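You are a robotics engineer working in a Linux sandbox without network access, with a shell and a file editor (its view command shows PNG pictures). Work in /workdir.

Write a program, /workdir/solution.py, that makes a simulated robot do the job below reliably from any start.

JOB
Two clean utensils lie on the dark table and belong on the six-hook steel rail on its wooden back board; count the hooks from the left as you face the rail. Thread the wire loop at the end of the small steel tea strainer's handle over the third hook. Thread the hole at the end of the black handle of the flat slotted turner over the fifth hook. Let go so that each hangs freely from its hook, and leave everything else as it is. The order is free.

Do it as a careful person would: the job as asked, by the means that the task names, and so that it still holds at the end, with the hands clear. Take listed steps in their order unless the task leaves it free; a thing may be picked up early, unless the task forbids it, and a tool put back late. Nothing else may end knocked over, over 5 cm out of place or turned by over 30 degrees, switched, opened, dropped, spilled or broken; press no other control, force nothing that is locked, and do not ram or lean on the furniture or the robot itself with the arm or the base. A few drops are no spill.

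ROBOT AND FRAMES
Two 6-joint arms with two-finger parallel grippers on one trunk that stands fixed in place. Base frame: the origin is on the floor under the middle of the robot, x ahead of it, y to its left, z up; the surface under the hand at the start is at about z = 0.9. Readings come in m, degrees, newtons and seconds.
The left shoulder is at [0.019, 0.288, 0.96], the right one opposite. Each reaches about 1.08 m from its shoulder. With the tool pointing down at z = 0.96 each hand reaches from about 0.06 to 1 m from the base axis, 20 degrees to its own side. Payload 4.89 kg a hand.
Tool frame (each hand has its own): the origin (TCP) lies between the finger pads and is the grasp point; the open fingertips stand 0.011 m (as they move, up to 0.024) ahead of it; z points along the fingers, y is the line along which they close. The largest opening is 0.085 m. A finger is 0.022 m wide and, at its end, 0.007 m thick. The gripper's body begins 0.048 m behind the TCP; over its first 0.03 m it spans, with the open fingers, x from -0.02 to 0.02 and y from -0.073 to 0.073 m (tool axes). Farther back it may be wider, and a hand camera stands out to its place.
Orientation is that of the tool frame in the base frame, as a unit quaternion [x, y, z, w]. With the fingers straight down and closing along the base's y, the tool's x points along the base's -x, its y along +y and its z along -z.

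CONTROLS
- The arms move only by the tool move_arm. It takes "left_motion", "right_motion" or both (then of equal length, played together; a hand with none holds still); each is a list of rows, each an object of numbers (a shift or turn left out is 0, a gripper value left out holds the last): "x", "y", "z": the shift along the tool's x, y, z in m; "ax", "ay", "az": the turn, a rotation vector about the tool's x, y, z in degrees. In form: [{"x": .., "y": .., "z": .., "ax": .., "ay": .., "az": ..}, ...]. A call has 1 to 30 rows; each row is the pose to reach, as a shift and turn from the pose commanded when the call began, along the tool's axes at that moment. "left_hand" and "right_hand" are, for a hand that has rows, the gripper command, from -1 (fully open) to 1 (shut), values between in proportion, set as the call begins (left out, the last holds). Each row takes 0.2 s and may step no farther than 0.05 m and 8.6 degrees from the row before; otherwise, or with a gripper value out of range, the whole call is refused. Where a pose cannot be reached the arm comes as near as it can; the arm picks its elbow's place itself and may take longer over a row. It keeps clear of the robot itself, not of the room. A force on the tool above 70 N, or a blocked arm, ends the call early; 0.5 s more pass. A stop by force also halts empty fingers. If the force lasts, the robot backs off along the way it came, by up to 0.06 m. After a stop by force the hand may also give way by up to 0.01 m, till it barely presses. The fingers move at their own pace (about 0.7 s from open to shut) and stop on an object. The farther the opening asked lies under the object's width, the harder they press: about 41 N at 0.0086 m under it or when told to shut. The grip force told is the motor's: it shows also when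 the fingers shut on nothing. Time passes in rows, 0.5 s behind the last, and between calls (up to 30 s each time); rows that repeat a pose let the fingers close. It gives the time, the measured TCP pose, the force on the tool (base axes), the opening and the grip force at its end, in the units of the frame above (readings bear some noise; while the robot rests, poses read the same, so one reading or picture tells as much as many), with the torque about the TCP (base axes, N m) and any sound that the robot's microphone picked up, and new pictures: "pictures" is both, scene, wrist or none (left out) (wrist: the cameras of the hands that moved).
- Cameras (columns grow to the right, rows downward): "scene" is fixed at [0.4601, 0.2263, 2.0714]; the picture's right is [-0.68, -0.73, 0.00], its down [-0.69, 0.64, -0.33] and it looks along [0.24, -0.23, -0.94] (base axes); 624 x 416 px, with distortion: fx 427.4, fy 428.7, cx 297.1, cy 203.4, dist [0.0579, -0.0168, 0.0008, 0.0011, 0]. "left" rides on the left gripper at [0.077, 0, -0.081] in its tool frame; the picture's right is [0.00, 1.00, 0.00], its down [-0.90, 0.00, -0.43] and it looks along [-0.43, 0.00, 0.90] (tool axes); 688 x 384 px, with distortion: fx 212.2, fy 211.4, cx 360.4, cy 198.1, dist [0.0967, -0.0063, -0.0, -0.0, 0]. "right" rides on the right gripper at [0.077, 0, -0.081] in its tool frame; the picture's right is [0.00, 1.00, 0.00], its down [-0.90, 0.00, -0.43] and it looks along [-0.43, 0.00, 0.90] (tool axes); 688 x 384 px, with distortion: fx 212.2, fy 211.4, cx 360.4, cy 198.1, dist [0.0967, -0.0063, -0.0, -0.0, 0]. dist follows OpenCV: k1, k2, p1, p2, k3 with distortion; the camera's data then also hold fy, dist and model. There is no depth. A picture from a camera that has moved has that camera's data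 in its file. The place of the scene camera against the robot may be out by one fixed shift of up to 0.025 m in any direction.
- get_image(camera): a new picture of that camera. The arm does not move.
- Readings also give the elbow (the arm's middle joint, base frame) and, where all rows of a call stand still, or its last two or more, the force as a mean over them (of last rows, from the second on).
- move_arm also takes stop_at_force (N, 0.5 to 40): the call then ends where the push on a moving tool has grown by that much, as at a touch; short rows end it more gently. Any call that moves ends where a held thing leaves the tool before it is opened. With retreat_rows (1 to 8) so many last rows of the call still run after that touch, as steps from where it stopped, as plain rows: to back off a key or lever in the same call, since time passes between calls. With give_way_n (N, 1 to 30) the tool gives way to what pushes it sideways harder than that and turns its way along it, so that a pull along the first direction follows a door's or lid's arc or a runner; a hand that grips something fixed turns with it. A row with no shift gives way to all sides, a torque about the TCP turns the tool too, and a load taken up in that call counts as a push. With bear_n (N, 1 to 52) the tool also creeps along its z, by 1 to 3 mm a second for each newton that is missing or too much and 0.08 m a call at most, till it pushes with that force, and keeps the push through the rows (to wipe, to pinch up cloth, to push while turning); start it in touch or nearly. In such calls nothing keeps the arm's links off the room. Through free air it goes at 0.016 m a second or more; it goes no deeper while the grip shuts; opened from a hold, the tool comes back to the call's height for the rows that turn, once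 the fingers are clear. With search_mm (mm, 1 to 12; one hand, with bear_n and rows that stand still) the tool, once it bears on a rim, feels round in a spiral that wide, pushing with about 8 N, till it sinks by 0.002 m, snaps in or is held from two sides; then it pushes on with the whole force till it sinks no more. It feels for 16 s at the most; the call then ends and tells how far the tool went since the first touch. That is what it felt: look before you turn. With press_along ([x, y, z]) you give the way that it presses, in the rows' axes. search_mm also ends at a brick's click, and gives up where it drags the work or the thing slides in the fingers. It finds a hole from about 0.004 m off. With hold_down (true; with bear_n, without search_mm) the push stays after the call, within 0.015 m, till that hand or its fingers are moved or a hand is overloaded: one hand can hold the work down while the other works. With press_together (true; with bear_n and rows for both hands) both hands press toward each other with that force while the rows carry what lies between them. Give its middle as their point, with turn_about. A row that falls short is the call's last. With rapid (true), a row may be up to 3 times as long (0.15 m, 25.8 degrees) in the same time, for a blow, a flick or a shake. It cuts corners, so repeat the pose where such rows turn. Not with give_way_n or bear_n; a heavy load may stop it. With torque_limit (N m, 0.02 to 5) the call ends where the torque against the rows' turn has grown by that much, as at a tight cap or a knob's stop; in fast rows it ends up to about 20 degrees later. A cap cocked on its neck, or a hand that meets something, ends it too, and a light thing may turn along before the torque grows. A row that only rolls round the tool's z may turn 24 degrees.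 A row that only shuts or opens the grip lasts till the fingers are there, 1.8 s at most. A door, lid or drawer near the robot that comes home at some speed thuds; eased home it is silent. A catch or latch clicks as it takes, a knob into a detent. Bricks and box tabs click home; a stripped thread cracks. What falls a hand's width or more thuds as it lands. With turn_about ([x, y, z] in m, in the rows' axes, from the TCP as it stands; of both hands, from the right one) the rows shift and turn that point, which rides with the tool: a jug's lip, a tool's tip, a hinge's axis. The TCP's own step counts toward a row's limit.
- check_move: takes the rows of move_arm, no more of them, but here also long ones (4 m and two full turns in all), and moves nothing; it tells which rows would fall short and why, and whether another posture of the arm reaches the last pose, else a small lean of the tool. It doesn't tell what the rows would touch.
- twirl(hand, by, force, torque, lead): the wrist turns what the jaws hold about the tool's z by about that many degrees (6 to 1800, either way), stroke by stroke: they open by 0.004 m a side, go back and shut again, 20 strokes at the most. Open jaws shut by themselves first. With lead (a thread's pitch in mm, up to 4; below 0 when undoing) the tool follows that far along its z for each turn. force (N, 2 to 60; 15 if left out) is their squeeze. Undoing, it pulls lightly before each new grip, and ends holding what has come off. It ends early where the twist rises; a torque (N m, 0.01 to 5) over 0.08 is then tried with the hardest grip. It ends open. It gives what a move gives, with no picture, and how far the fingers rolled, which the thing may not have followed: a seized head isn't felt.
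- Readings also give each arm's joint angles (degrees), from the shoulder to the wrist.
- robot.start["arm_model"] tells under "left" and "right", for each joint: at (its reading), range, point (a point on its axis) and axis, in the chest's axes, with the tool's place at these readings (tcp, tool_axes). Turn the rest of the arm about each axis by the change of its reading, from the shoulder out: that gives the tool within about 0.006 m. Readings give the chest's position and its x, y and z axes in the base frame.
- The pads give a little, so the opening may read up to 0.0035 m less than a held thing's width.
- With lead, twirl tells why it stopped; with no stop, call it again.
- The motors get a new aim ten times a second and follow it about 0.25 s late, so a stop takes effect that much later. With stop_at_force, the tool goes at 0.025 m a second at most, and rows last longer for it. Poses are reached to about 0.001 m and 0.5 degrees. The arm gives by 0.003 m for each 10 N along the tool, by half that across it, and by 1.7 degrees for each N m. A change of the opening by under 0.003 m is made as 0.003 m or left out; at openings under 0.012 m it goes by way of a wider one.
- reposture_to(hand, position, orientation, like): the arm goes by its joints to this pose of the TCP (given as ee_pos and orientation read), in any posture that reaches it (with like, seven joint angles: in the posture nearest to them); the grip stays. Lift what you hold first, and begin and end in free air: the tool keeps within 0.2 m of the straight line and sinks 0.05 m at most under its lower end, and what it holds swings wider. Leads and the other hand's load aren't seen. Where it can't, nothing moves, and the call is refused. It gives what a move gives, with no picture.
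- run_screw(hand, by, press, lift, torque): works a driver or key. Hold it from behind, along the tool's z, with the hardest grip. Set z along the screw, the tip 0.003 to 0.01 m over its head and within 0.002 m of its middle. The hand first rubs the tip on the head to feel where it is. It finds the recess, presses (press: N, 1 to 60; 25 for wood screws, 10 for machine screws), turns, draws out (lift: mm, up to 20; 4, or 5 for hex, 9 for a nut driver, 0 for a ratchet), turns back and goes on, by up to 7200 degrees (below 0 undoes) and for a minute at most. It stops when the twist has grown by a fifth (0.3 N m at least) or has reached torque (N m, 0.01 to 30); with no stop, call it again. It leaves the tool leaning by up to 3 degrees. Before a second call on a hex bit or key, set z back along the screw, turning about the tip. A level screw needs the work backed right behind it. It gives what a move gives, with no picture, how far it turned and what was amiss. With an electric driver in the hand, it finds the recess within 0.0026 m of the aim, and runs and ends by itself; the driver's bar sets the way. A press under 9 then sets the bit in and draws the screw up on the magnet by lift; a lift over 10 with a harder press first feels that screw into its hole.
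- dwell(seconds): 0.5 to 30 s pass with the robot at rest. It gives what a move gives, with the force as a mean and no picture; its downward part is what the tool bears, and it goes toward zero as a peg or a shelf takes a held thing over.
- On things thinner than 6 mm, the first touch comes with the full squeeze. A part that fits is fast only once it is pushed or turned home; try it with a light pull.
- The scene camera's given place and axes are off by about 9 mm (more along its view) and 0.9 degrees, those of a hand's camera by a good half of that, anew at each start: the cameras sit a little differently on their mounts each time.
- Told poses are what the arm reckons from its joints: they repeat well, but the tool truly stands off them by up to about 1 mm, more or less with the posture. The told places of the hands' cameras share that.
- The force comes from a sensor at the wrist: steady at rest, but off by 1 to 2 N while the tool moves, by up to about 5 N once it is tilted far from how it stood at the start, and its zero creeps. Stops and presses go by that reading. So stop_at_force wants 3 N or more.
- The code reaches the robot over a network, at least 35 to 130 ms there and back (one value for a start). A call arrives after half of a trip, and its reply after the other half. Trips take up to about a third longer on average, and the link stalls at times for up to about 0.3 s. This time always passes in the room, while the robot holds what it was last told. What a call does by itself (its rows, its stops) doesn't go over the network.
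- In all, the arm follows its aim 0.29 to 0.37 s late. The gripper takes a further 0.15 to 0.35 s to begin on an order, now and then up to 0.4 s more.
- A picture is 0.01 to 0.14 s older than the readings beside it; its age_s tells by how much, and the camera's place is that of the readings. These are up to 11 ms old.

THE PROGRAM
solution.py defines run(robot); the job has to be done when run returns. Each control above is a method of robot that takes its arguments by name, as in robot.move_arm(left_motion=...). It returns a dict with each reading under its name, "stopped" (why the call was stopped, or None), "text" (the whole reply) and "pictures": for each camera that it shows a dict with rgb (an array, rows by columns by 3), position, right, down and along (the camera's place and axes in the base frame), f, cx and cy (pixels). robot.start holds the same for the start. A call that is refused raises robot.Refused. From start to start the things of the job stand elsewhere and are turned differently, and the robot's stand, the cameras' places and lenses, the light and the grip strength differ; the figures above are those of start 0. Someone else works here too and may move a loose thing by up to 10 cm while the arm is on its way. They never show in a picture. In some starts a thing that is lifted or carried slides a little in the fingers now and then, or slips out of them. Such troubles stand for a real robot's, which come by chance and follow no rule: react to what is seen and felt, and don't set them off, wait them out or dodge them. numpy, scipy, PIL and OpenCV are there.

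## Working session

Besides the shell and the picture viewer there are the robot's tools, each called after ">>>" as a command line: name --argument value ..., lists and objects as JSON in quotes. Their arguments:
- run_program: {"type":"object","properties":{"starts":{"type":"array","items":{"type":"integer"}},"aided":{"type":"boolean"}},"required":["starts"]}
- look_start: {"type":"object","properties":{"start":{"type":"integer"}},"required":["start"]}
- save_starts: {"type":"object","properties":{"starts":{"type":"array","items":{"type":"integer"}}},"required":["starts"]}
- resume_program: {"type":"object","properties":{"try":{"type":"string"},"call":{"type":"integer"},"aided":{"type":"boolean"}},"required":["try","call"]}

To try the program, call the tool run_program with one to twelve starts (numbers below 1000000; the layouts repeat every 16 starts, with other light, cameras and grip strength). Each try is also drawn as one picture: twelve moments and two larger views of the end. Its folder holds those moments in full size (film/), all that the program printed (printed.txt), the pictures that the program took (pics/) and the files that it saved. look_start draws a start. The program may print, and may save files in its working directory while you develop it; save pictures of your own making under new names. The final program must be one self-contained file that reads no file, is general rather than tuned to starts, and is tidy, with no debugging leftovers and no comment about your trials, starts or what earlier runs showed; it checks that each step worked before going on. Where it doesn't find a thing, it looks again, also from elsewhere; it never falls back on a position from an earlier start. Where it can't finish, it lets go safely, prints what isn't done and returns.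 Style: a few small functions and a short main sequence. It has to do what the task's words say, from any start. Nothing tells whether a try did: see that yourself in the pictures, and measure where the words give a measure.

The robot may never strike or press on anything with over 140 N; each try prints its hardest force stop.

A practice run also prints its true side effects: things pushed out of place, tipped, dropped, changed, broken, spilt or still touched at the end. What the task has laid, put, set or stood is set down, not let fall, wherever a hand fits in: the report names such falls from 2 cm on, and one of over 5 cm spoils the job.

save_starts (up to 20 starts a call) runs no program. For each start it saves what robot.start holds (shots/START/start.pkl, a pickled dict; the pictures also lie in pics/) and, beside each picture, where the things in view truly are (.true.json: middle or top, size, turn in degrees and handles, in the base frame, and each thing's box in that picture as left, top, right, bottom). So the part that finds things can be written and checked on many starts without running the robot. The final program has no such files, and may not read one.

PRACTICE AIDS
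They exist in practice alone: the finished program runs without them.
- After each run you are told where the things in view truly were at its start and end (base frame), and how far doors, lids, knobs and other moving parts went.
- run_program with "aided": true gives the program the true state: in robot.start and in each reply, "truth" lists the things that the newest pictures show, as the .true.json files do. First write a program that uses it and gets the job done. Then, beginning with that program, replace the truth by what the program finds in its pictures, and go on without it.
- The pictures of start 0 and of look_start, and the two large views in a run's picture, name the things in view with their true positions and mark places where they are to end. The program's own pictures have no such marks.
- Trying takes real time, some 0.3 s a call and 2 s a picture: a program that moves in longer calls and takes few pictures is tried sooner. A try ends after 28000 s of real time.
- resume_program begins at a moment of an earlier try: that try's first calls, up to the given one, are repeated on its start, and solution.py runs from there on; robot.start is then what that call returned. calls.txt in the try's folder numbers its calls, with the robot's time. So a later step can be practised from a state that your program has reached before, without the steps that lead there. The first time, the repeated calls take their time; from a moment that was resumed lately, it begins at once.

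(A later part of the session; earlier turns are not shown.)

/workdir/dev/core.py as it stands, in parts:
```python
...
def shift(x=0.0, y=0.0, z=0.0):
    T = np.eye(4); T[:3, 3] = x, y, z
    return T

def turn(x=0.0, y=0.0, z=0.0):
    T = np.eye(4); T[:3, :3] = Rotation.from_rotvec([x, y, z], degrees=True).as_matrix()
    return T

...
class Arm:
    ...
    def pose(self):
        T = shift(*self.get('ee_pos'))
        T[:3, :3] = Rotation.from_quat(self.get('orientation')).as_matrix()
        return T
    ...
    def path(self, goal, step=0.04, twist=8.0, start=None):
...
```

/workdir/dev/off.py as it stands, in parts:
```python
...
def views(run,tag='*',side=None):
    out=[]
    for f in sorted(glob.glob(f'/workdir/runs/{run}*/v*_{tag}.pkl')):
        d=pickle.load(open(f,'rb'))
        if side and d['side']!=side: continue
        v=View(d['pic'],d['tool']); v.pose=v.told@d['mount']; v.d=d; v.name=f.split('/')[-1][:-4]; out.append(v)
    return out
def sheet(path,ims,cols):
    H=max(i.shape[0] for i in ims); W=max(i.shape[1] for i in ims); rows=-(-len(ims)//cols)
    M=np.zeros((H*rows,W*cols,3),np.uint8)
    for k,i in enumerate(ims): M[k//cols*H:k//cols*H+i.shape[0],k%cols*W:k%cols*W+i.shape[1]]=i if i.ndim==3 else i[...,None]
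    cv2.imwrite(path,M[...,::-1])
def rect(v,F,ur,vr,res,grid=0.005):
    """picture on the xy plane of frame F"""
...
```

```bash
cd /workdir; cat runs/015_start0/printed.txt | sed 's/  */ /g' | head -105
```

```text
{'name': 'turner', 'centre': [0.569, 0.161, 0.91], 'size': [0.327, 0.077, 0.019], 'yaw': 88.0, 'tilt': 0, 'foot_top_z': [0.9, 0.919], 'handles': [[0.565, 0.056, 0.909]]} 8.8 [[0.9409263824888676, 0.002015886609785123, 0.33860519626489705, 0.11959017695805793], [0.0016472843771551564, -0.9999976965856632, 0.00137596422493019, 5.163285654452565e-05], [0.33860719010469015, -0.000736901990766941, -0.9409275358840669, 0.062485073656558976], [0.0, 0.0, 0.0, 1.0]]
case (0, 0, 0)
 cmd [-3. 0. 30.] 15 meas [-3. -0.6 29.7] true [-3.8 0.5 29.7] 15 F [-0.3 0.1 0.1] M [ 4 -6 1] 
 cmd [-2.7 0. 28.8] 15 meas [-2.5 0.4 28.5] true [-2.4 0.1 28.7] 15 F [-0.1 0.1 0.3] M [5 2 2] 
 cmd [-2.5 0. 27.7] 15 meas [-2.3 0.6 27.7] true [-2.8 0.1 27.7] 15 F [0.1 0.1 0.2] M [5 5 3] 
 cmd [-2.2 0.1 26.7] 15 meas [-2.1 0.6 26.3] true [-2.8 0.1 26.7] 15 F [0.1 0.2 0.6] M [ 2 11 0] 
 cmd [-1.9 0.1 25.7] 15 meas [-2.2 0.6 26.3] true [-2.8 0.1 26.7] 15 F [-0.1 0.3 0.6] M [ 0 9 -1] 
 cmd [-1.7 0.2 24.8] 15 meas [-2. 0.5 24.8] true [-1.4 0.1 24.7] 15 F [0.3 0.1 0.5] M [ 5 12 3] 
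 cmd [-1.4 0.3 23.9] 15 meas [-1.9 0.4 24.6] true [-1.4 0.1 24.7] 15 F [-0.3 0. 1.1] M [ 5 16 3] 
 cmd [-1.2 0.3 23.2] 15 meas [-1.8 0.4 24.1] true [-1.4 0.1 23.7] 15 F [-1.9 0.1 1.4] M [12 11 12] 
 cmd [-1.5 0.3 22.5] 15 meas [-1.8 0.1 22.6] true [-1.4 0.1 22.7] 15 F [0.1 0.1 0.4] M [4 7 3] 
 cmd [-1.2 0.4 21.5] 15 meas [-1.7 -0. 21. ] true [-1.4 0.1 21.7] 15 F [ 0.1 -0.1 0.5] M [8 9 6] 
 cmd [-0.9 0.3 20.5] 15 meas [-1.7 -0.1 21. ] true [-1.4 0.6 22.2] 15 F [-2. 0.3 1.2] M [2 3 0] 
 cmd [-1.1 0.4 19.8] 15 meas [-1.7 0.2 20.6] true [-1.4 0.1 20.7] 15 F [-2.6 -0.5 1.9] M [ 4 12 1] 
 cmd [-1.5 0.2 19.4] 15 meas [-1.4 0.5 19. ] true [-1.4 0.1 18.7] 15 F [-0. -0.1 0.4] M [ 6 10 3] 
 cmd [-1.3 0.2 18.4] 15 meas [-1.3 0.4 18.8] true [-1.4 0.1 18.7] 15 F [-2.2 0.3 0.7] M [8 9 7] 
 cmd [-1.5 0.3 17.4] 15 meas [-1.5 0.1 17.7] true [-1.4 0.1 17.7] 15 F [ 0.2 -0.5 0.3] M [14 7 13] 
 cmd [-1.1 0.1 16.4] 15 meas [-1.5 0.2 16.5] true [-1.8 0.1 16.7] 15 F [-0. -0.4 0.4] M [11 4 11] 
 cmd [-0.9 -0.1 15.3] 15 meas [-1.3 0. 16.2] true [-1.8 0.6 17.2] 15 F [-1.8 0.1 1.2] M [13 9 12] 
 cmd [-1. -0.1 14.6] 15 meas [-1.4 -0.4 14.8] true [-1.8 0.6 14.7] 15 F [-0.4 -0.9 0.7] M [19 9 21] 
 cmd [-0.9 -0.4 13.7] 15 meas [-1.1 -0.3 13.5] true [-1.8 0.6 13.7] 15 F [-0.3 -0.2 0.7] M [10 7 9] 
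 cmd [-0.7 -0.5 12.8] 15 meas [-1.1 -0.3 13.6] true [-1.8 0.6 13.7] 15 F [-2.8 0.5 1.1] M [6 8 5] 
 cmd [-1.1 -0.3 12. ] 15 meas [-0.9 -0.6 11.5] true [-1.8 -0.9 11.7] 15 F [-0.2 -0.3 -0.1] M [10 -2 10] 
 cmd [-0.8 -0.4 10.7] 15 meas [-0.9 -0.8 10.5] true [-0.3 -0.8 10.7] 15 F [-0. -0.1 0.1] M [8 0 6] 
 cmd [-0.5 -0.5 9.6] 18 meas [-0.8 -0.7 9.6] true [-1.2 -0.9 10.4] 18 F [-2.2 0.5 1.1] M [-1 12 -5] 
 cmd [-0.6 -0.3 8.8] 21 meas [-0.6 -0.8 8.5] true [-1.1 -0.9 9.7] 21 F [-0.4 0. 0.3] M [ 4 -3 1] 
 cmd [-0.3 -0.3 7.7] 24 meas [-0.2 0.1 7.2] true [0.4 0.7 7.5] 24 F [-1.7 0. 0.2] M [6 2 5] 
 cmd [-0.2 -0.3 6.5] 27 meas [-0.5 -0.5 6.1] true [-1.4 -0.9 7.2] 27 F [0.2 0.3 0.3] M [-3 5 -3] 
 cmd [ 0.4 -0.2 5.5] 30 meas [ 0.1 -0.1 5.5] true [-0.3 -0.4 6.5] 30 F [1. 0.2 0.2] M [-4 14 -1] 
 cmd [ 1.1 -0.1 4.7] 33 meas [ 1.4 -0.2 4.4] true [ 0.3 -0.3 5.7] 33 F [ 0.5 -0.5 0.9] M [ 6 21 11] 
 cmd [ 1.7 -0.3 4. ] 36 meas [ 1.8 -0. 3.7] true [ 1. -0.3 4.5] 36 F [ 0. -0.2 0.7] M [1 8 6] 
 cmd [ 2.2 -0.4 3.3] 39 meas [ 1.7 -0.8 3. ] true [ 1.6 -0.3 3.4] 39 F [-0. 0.3 0.2] M [-5 0 -5] 
 cmd [ 2.9 -0.3 2.4] 42 meas [ 3.1 -0.6 1.8] true [ 3.3 -1.2 2.2] 42 F [0.2 0.2 0.6] M [-3 13 -1] 
 cmd [ 3.6 -0.2 1.7] 45 meas [ 3.4 -0. 1.1] true [3. 0.2 2.4] 45 F [-3.2 0.3 1.3] M [-2 16 0] 
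 cmd [ 3.6 -0.1 0.8] 48 meas [ 3.7 -0.6 0.5] true [ 3.2 -0.2 2.2] 48 F [0.5 0.3 0.9] M [-4 18 -4] 
 cmd [4.2 0. 0.4] 51 meas [ 3.7 0.4 -0.1] true [3.3 0.8 0.6] 51 F [0.7 0.2 0.9] M [-9 14 -8] 
 cmd [ 5. 0.1 -0. ] 54 meas [ 5.4 -0.1 -0.5] true [ 4.1 0.3 -0. ] 54 F [0.9 0. 1. ] M [-4 16 -4] 
 cmd [ 5.7 0.2 -0.3] 57 meas [ 5.3 -0.1 -0.4] true [ 3.9 -0.6 0.8] 58 F [0.2 0.3 0.5] M [-7 13 -5] 
 cmd [ 6.5 0.3 -0.8] 60 meas [ 6.4 -0.3 -1. ] true [ 5.1 -1. -0.3] 61 F [-0.7 -0.1 0.4] M [-2 6 1] 
 cmd [ 7.4 0.3 -1.5] 63 meas [ 7.6 0.9 -1.7] true [ 5.3 1. -1. ] 64 F [-0.3 0.4 0.5] M [-7 8 -8] 
 cmd [ 8.3 0.5 -1.9] 66 meas [ 8.6 0.8 -2.2] true [ 7.5 0.2 -0.6] 67 F [ 1.2 -0. 0.7] M [-2 10 1] 
 cmd [ 9.2 0.4 -2.1] 66 meas [ 8.7 0.6 -2.5] true [ 6. 0.2 -0.6] 67 F [0.5 0.2 0.6] M [-4 9 -4] 
 cmd [10.1 0.6 -2.4] 66 meas [ 9.9 0.7 -2.7] true [ 8.5 0.3 -0.6] 67 F [ 0.8 -0.3 0.6] M [ 3 15 5] 
 cmd [11. 0.5 -2.6] 66 meas [11.3 0.9 -2.5] true [ 9. 0.3 -2.1] 67 F [0. 0.2 0.5] M [-7 6 -7] 
 cmd [ 9.7 0.5 -2. ] 66 meas [10. 0.3 -2.5] true [ 8.5 0.3 -0.6] 67 F [ 0.6 -0.3 0.1] M [ 3 -4 4] 
 cmd [ 8.5 0.3 -1.4] 66 meas [ 9.1 0.2 -2.2] true [ 7.5 0.2 -1.1] 67 F [ 0.1 0.3 -0.1] M [-4 2 -8] 
 cmd [ 7.5 0.4 -0.9] 66 meas [ 7.2 0.1 -2. ] true [ 5. 0.1 -1.1] 67 F [-0.4 0.4 0.1] M [ -6 3 -10] 
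 cmd [ 6.2 0.5 -0.4] 63 meas [ 5.8 0.3 -0.5] true [ 4.8 -0.4 1.5] 64 F [-0.4 0.3 -0.3] M [-5 -7 -9] 
 cmd [ 5.2 0.6 -0. ] 60 meas [ 5.2 0.3 -0.5] true [ 4. -0. 1.1] 61 F [-0.1 0.3 -0.5] M [-7 -9 -9] 
 cmd [4.3 0.7 0.5] 57 meas [4.6 0.7 0.3] true [2.8 0.4 1.8] 58 F [-0.4 0.6 -0.4] M [-12 -10 -13] 
 cmd [3.4 0.9 1. ] 54 meas [3.7 0.7 0.7] true [2.1 0.8 2.4] 55 F [-0.2 0.6 0.3] M [-11 2 -13] 
 cmd [2.3 1.1 1.8] 51 meas [2.6 1. 1.3] true [0.9 0.2 2.6] 52 F [0.3 0.1 0.1] M [-6 6 -3] 
 cmd [1.3 1.2 2.7] 48 meas [1.4 1.2 2.3] true [-0.3 1.6 4.7] 49 F [-0.2 -0.4 0.1] M [ 4 -3 5] 
 cmd [0.3 1. 3.5] 45 meas [-0.1 0.6 3.2] true [-1. 0.6 4.4] 46 F [ 0.4 0.4 -0.1] M [-11 2 -10] 
 cmd [-0.5 1.2 4.4] 42 meas [-0.9 0.8 3.8] true [-2.7 0.5 5.6] 43 F [-0.4 0.5 0.1] M [-9 -6 -8] 
 cmd [-1.4 1.4 5.3] 39 meas [-1.7 1.2 4.5] true [-2.9 1.5 5.8] 40 F [ 0.4 0. -0. ] M [-3 2 -3] 
 cmd [-2.1 1.4 6.3] 36 meas [-2.5 0.3 6.1] true [-3.5 0.1 8. ] 37 F [ 0.7 0. -0.3] M [-1 -2 0] 
 cmd [-2.7 1.4 7.3] 33 meas [-3. 0.5 6.6] true [-3.7 0. 7.7] 34 F [ 1.5 -0.9 -0.7] M [-1 1 0] 
 cmd [-2.9 1. 8.2] 30 meas [-2.7 1.3 8.2] true [-3.4 1.5 9.5] 31 F [ 0.5 0.4 -0.3] M [ -9 -2 -11] 
 cmd [-3.4 1.1 9.2] 27 meas [-3. 0.7 8.3] true [-4.5 1.5 10.7] 28 F [ 0.3 -0.1 -0. ] M [2 1 3] 
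 cmd [-3.9 1.1 10.3] 24 meas [-3.9 1. 9.3] true [-4.1 1.5 11.4] 25 F [-0.1 -0.6 0. ] M [ 9 -2 8] 
 cmd [-4.4 0.9 11.5] 21 meas [-4.5 0.6 10.9] true [-5.7 1. 13.1] 22 F [0.9 0.4 0. ] M [ 2 -5 -1] 
 cmd [-4.7 1. 12.7] 18 meas [-4.7 0.1 12. ] true [-5.7 -0. 13.4] 19 F [ 1.5 0. -0.2] M [ 3 -2 -1] 
 cmd [-4.8 1. 13.9] 15 meas [-4.8 0.5 12.6] true [-5.9 1. 14.2] 16 F [ 0.7 -0.4 -0.4] M [10 0 6] 
 cmd [-4.9 0.8 15. ] 15 meas [-4.8 0.9 14.3] true [-5.9 1. 16.2] 16 F [ 0.1 -0.1 0.1] M [8 0 3] 
 cmd [-5.2 0.8 16.2] 15 meas [-5.1 -0.1 14.9] true [-5.8 -0. 15.7] 16 F [ 0.1 -0.2 0.2] M [7 4 6] 
 cmd [-5.5 0.7 17.5] 15 meas [-5.7 0.6 16.8] true [-5.4 1.4 18.2] 15 F [ 1.5 -0.6 -0.3] M [11 1 8] 
 cmd [-5.5 0.5 18.7] 15 meas [-5.9 -0.2 18.1] true [-6.8 -0.1 20.2] 16 F [-0.2 0.3 0. ] M [ 1 -4 -3] 
 cmd [-5.9 0.6 19.9] 15 meas [-5.6 -0. 18.5] true [-5.4 -0. 20.2] 16 F [ 0.6 0.2 -0.4] M [ 2 1 -2] 
 cmd [-6.1 0.7 20.9] 15 meas [-6.3 0.4 20.2] true [-6.9 1.4 22.2] 16 F [ 0.4 0.2 -0. ] M [ 2 2 -1] 
 cmd [-6.3 0.7 22.1] 15 meas [-6.7 0.4 21.5] true [-6.4 -0.1 23.2] 15 F [ 1.6 -0.2 -0.4] M [3 1 0] 
 cmd [-6.3 0.7 23.3] 15 meas [-6.4 0.4 22.2] true [-6.4 -0.1 24.2] 16 F [ 0.4 -0.1 -0.1] M [5 1 4] 
 cmd [-6.5 0.6 24.4] 15 meas [-6.4 0.4 24.1] true [-6.8 -0.1 26.2] 16 F [ 0.2 -0.1 0.1] M [5 2 4] 
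 cmd [-6.8 0.6 25.7] 15 meas [-7.8 0.1 24.9] true [-7.4 -0.1 27.2] 16 F [ 0.2 0.1 -0.5] M [ 4 -8 1] 
 cmd [-7. 0.6 26.7] 15 meas [-7.6 0.1 25.4] true [-7.4 -0.1 27.2] 16 F [-0.1 0.1 -0.2] M [ 2 -8 -1] 
 cmd [-7.3 0.6 27.8] 15 meas [-7.4 0.3 26.8] true [-7.4 -0.1 27.7] 16 F [ 0. 0.3 -0.5] M [ 1 -10 -3] 
 cmd [-7.6 0.7 28.7] 15 meas [-7.3 0.3 27.8] true [-7.8 -0.1 29.2] 16 F [ 0. -0. -0.6] M [ 5 -11 2] 
 cmd [-7.8 0.7 29.7] 15 meas [-8.3 0.3 29.5] true [-8.8 -0.1 31.2] 16 F [ 0.3 -0.1 0.2] M [6 6 5] 
 cmd [-8.1 0.7 31. ] 15 meas [-8.2 0.2 30. ] true [-8.8 -0.1 31.2] 16 F [ 0.2 -0.3 0.2] M [10 6 9] 
case (-2.5, 1.5, 0)
 cmd [-5.5 1.5 30. ] 15 meas [-5.5 1.1 29. ] true [-5.4 1. 31.2] 16 F [-0.4 -0.5 0.4] M [12 1 12] 
 cmd [-5.3 1.3 29. ] 15 meas [-5.4 1.1 28.8] true [-5.9 1. 30.2] 16 F [-0.4 -0.1 0.4] M [6 2 7] 
 cmd [-5.1 1.3 27.9] 15 meas [-5.4 1.2 27.6] true [-5.9 1. 29.2] 16 F [-0.4 -0. 0.2] M [ 6 -4 4] 
 cmd [-4.9 1.2 26.8] 15 meas [-5.5 1.1 26.3] true [-5.9 1. 28.2] 16 F [-0.5 -0.6 0.1] M [12 -7 14] 
 cmd [-4.7 1. 25.6] 15 meas [-4.2 0.3 25.2] true [-4.8 0. 27.2] 16 F [-0.1 -0. 0.6] M [6 8 5] 
 cmd [-4.4 1. 24.7] 15 meas [-4.6 0.4 24.1] true [-4.8 0. 26.2] 16 F [-0.1 0.2 0.2] M [ 3 -1 1] 
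 cmd [-4.2 1.1 23.6] 15 meas [-4.4 0.2 22.9] true [-4.8 0. 23.7] 16 F [ 0. -0.3 0.3] M [ 8 3 11] 
 cmd [-3.9 0.9 22.5] 15 meas [-4.4 0.1 21.7] true [-4.8 0. 23.2] 16 F [ 0.4 -0.3 0.6] M [ 9 15 10] 
 cmd [-3.5 0.8 21.6] 15 meas [-4.2 0.2 20.5] true [-4.8 0. 22.2] 16 F [ 0.4 -0.3 0.6] M [ 9 14 10] 
 cmd [-3.2 0.7 20.7] 15 meas [-3.2 -0.3 20.5] true [-3.8 0. 22.2] 16 F [-0. 0.3 0.8] M [ 1 13 -1] 
 cmd [-3. 0.8 19.9] 15 meas [-3.3 -0.3 19.1] true [-3.8 0. 21.2] 16 F [-0.3 -0.3 1. ] M [ 8 11 10] 
 cmd [-2.8 0.7 19.1] 15 meas [-2.6 0.5 17.9] true [-2.4 0.1 19.2] 16 F [-0.1 -0.5 1. ] M [13 16 14] 
 cmd [-2.7 0.5 18.4] 15 meas [-3.2 -0.3 18.3] true [-3.8 0. 19.2] 16 F [-0.1 -0.2 0.7] M [9 9 7] 
 cmd [-2.5 0.4 17.5] 15 meas [-2.8 -0.3 17.1] true [-3.8 0. 18.2] 16 F [ 0.6 -0.3 0.6] M [11 20 10] 
 cmd [-2.1 0.2 16.7] 15 meas [-2.4 0.3 16. ] true [-2.8 0.1 18.2] 16 F [ 0. -0.3 0.6] M [11 10 10] 
 cmd [-1.9 0.1 15.7] 15 meas [-2.2 0.5 15.2] true [-2.8 0.1 17.2] 16 F [-0.3 -0.2 1. ] M [ 6 13 6] 
 cmd [-1.7 0. 15. ] 15 meas [-1.2 -0.3 14.5] true [-1.8 0.6 16.2] 16 F [ 0.1 -0.7 0.6] M [14 10 17] 
 cmd [-1.4 -0.2 14. ] 15 meas [-1.4 -0.2 13.7] true [-1.8 0.6 15.2] 16 F [-0. -0.3 0.5] M [11 7 11] 
 cmd [-1.2 -0.4 13.1] 15 meas [-1.3 -0.5 12.5] true [-1.8 0.6 14.2] 16 F [-0. -0.3 0.7] M [12 11 11] 
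 cmd [-1. -0.5 12.2] 15 meas [-1.2 -0.3 11.2] true [-1.8 0.6 13.2] 16 F [-0.2 -0.1 0.3] M [9 2 7] 
 cmd [-0.7 -0.6 11.1] 15 meas [-1.1 -1.1 10. ] true [-1.8 -0.9 12.2] 16 F [-0.1 0.2 0.1] M [ 2 0 -1] 
 cmd [-0.4 -0.5 10. ] 18 meas [-0.8 -1.7 9.8] true [-1.2 -1.9 11.9] 19 F [-1. -0.2 1.1] M [14 20 13] 
 cmd [-0.4 -0.6 9.2] 21 meas [-0.8 -1.1 9.7] true [-1.1 -0.9 11.1] 22 F [-0.2 0. 0.3] M [4 3 3] 
 cmd [-0. -0.6 8.2] 24 meas [-0.2 -0.7 7.1] true [-1.5 -0.4 9.4] 25 F [-1.4 -0.3 0.9] M [ 8 11 8] 
 cmd [ 0. -0.7 7.4] 27 meas [ 0. -1.4 6.6] true [-1.4 -0.4 8.2] 28 F [ 0.2 -0. 0.7] M [ 2 13 3] 
```

```bash
cd /workdir; python3 - <<'EOF'
import sys; sys.path.insert(0,'dev')
from off import *
vs=views('015')
sheet('view/a.png',[v.rgb for v in vs[1:]],2)
print([v.name for v in vs])
vs=views('005')
for v in vs: print(v.name,v.side if hasattr(v,'side') else v.d['side'],v.pose[:3,3],v.pose[:3,2])
EOF
```

```text
['v001_end', 'v002_end', 'v003_pivot', 'v004_open', 'v005_back']
v001_cal left [0.482 0.119 1.2  ] [-0.003 -0.001 -1.   ]
v002_cal left [0.48  0.118 1.201] [-0.002 -0.001 -1.   ]
v003_cal left [0.479 0.118 1.201] [-0.003  0.002 -1.   ]
v004_cal left [0.481 0.122 1.201] [-0.003  0.001 -1.   ]
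v005_cal left [0.479 0.122 1.201] [-0.003 -0.    -1.   ]
v006_obj left [0.426 0.065 1.081] [ 0.    -0.002 -1.   ]
v007_obj left [0.468 0.139 1.057] [-0.246 -0.437 -0.865]
v008_obj left [0.38  0.15  1.049] [ 0.263 -0.505 -0.822]
v009_obj left [0.524 0.065 1.048] [-0.578 -0.015 -0.816]
v010_cal right [0.479 0.119 1.201] [-0.001  0.002 -1.   ]
v011_cal right [0.48  0.121 1.201] [ 0.  0. -1.]
v012_cal right [0.481 0.12  1.201] [-0.001  0.    -1.   ]
v013_cal right [0.48  0.119 1.2  ] [ 0.    -0.004 -1.   ]
v014_cal right [0.481 0.119 1.201] [-0.001 -0.003 -1.   ]
v015_obj right [0.565 0.067 1.081] [ 0.001 -0.002 -1.   ]
v016_obj right [0.567 0.121 1.068] [-0.01  -0.334 -0.943]
v017_obj right [0.485 0.119 1.052] [ 0.474 -0.314 -0.822]
v018_obj right [0.556 0.13  1.052] [ 0.053 -0.566 -0.823]
v019_rail right [ 0.618 -0.162  1.575] [ 0.763 -0.029 -0.645]
v020_rail right [ 0.617 -0.062  1.575] [ 0.765 -0.028 -0.644]
v021_rail right [ 0.777 -0.034  1.528] [ 0.433 -0.024 -0.901]
v022_rail right [ 0.775 -0.103  1.526] [ 0.441 -0.021 -0.898]
```

View /workdir/view/a.png

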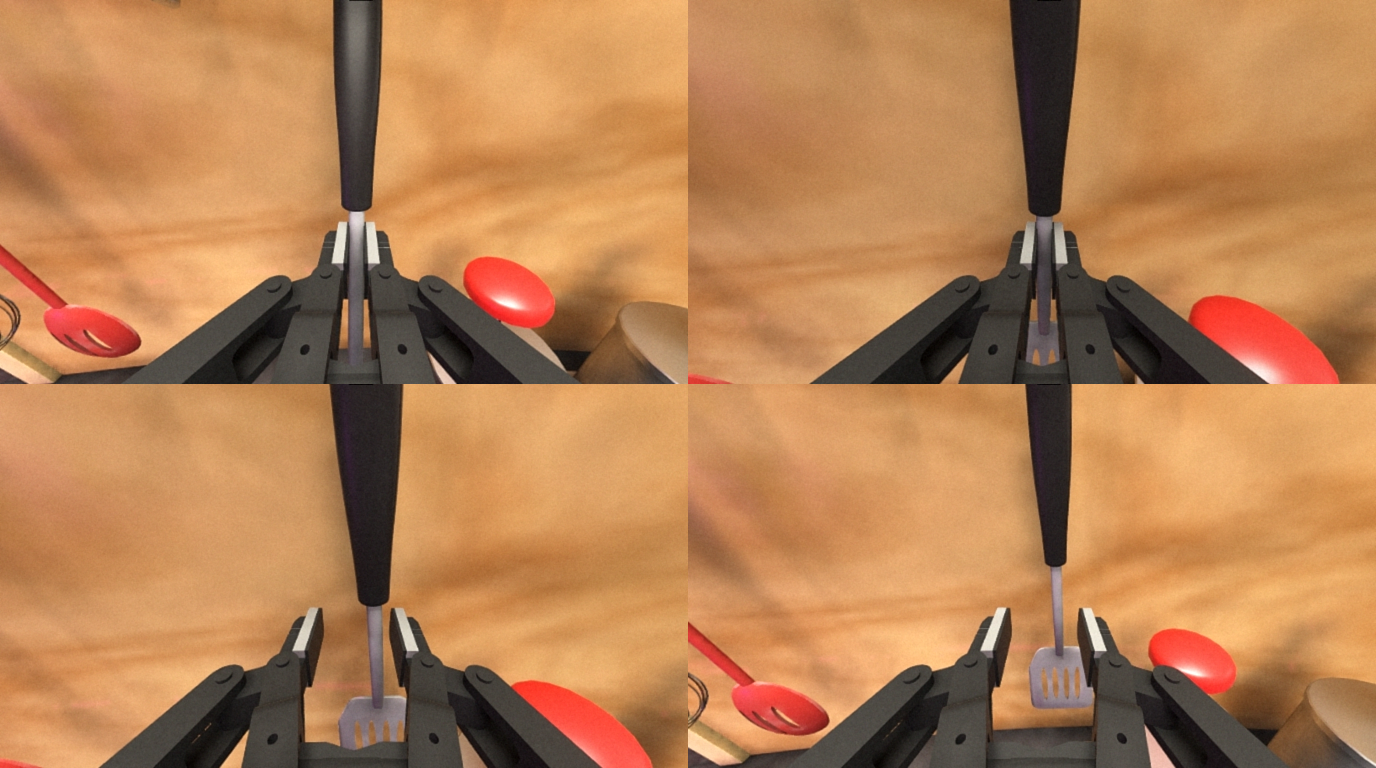

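```bash
cd /workdir; python3 - <<'EOF'
import sys; sys.path.insert(0,'dev')
from off import *
vs=views('005','obj','left')
M=shift(-.0012,-.0057,-.0053)@turn(-.47,-.3,-.12)
F=shift(0.435,0.083,0.9)@turn(z=241)@shift(0.041,0,0.014)@turn(y=14)
ims=[]
for v in vs:
    v.pose=v.told@M
    ims.append(rect(v,F,(-0.145,0.065),(-0.04,0.04),0.00016,0.01))
sheet('view/a.png',ims,1)
EOF
```

```text
(no output)
```

View /workdir/view/a.png

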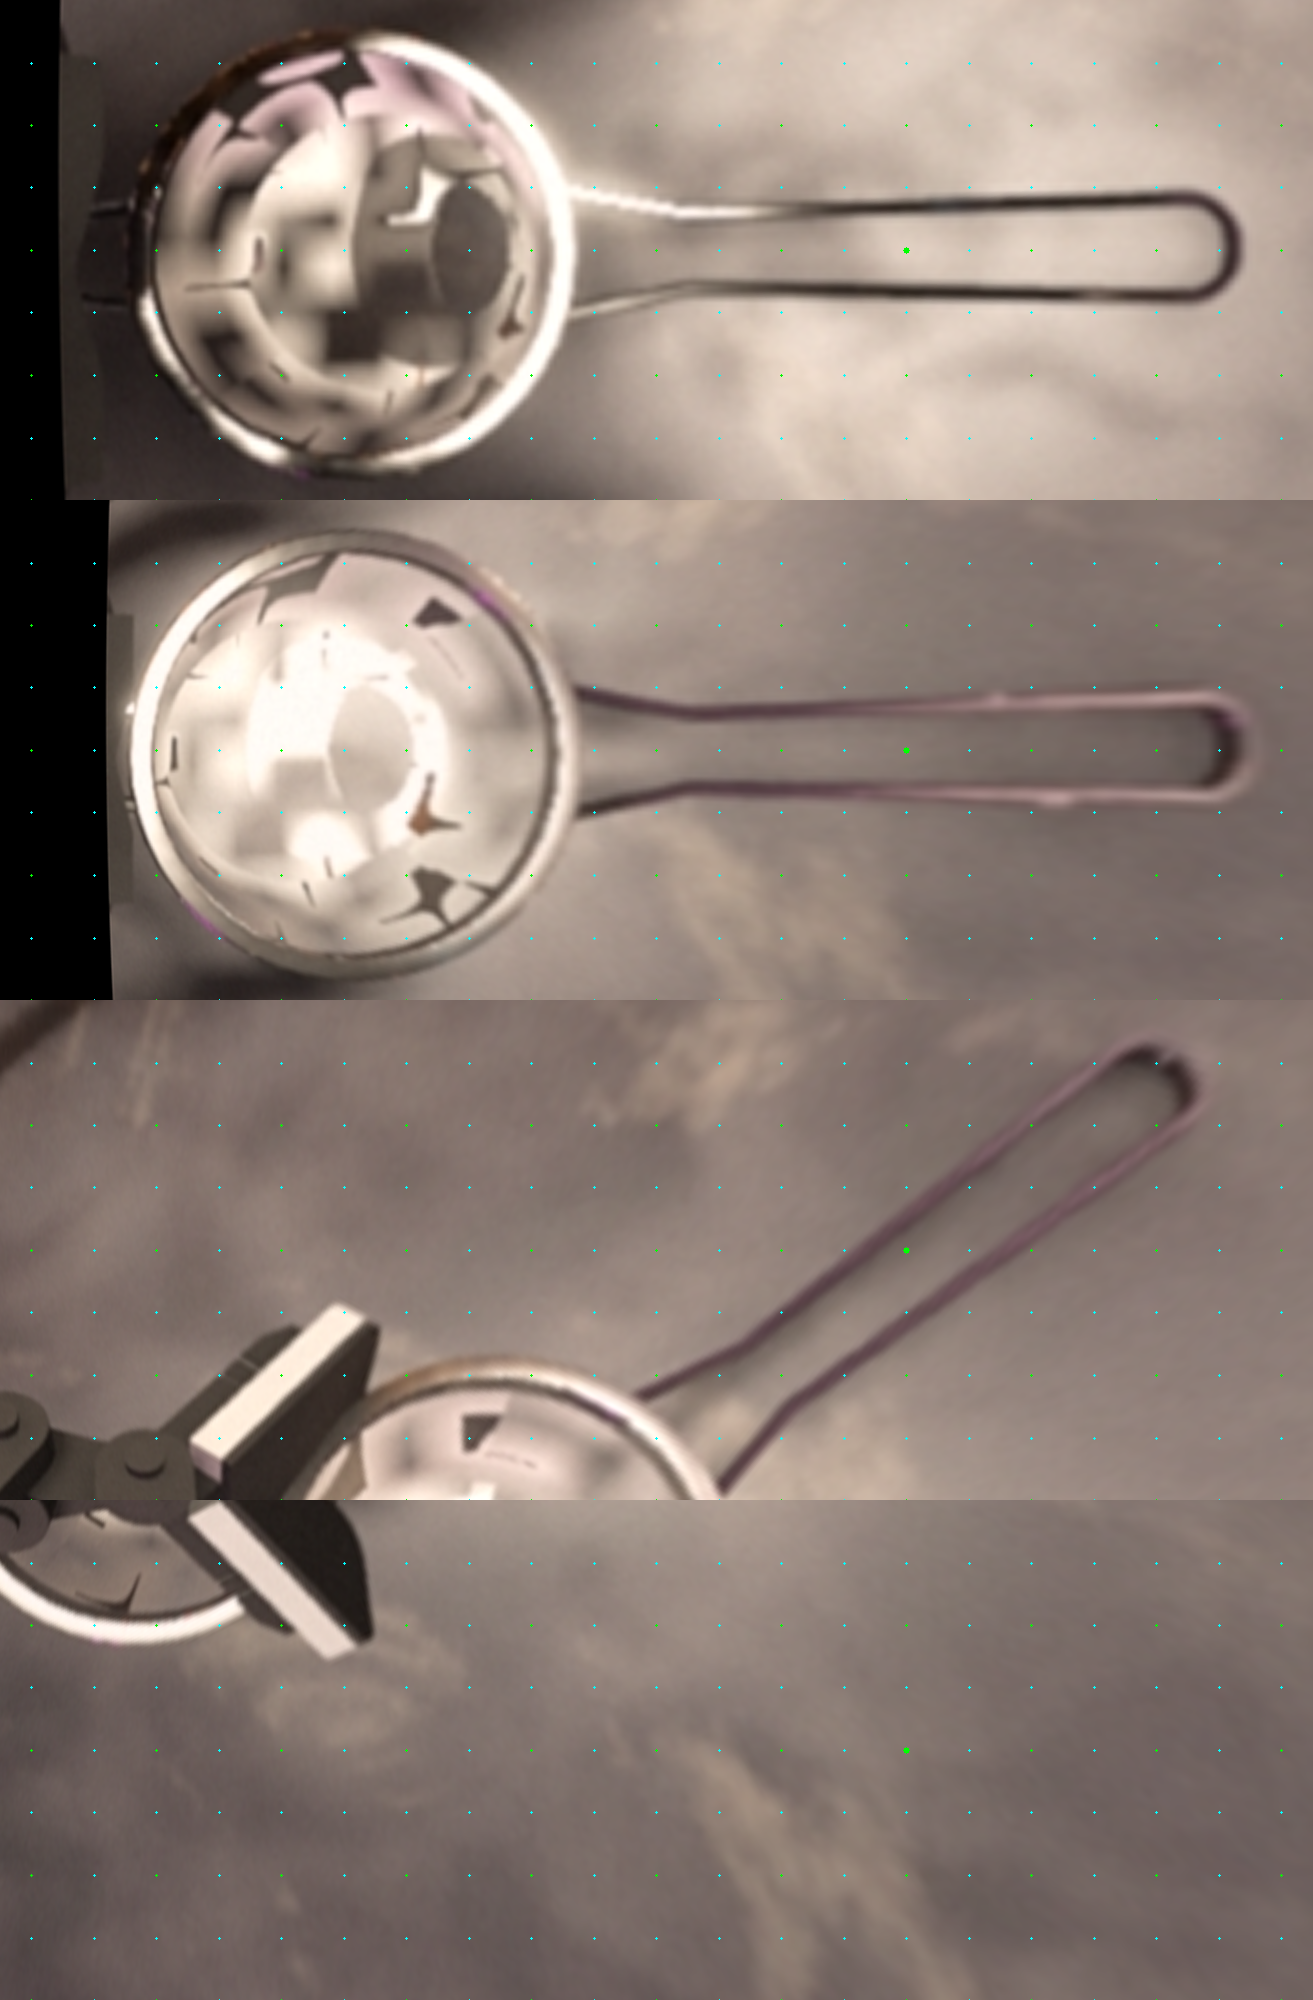

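```bash
cd /workdir; python3 - <<'EOF'
import sys; sys.path.insert(0,'dev')
from off import *
vs=views('013')
sheet('view/a.png',[v.rgb for v in vs],2)
print([v.name for v in vs])
EOF
```

```text
['v001_pre', 'v002_shut', 'v003_far', 'v004_side', 'v005_side', 'v006_end']
```

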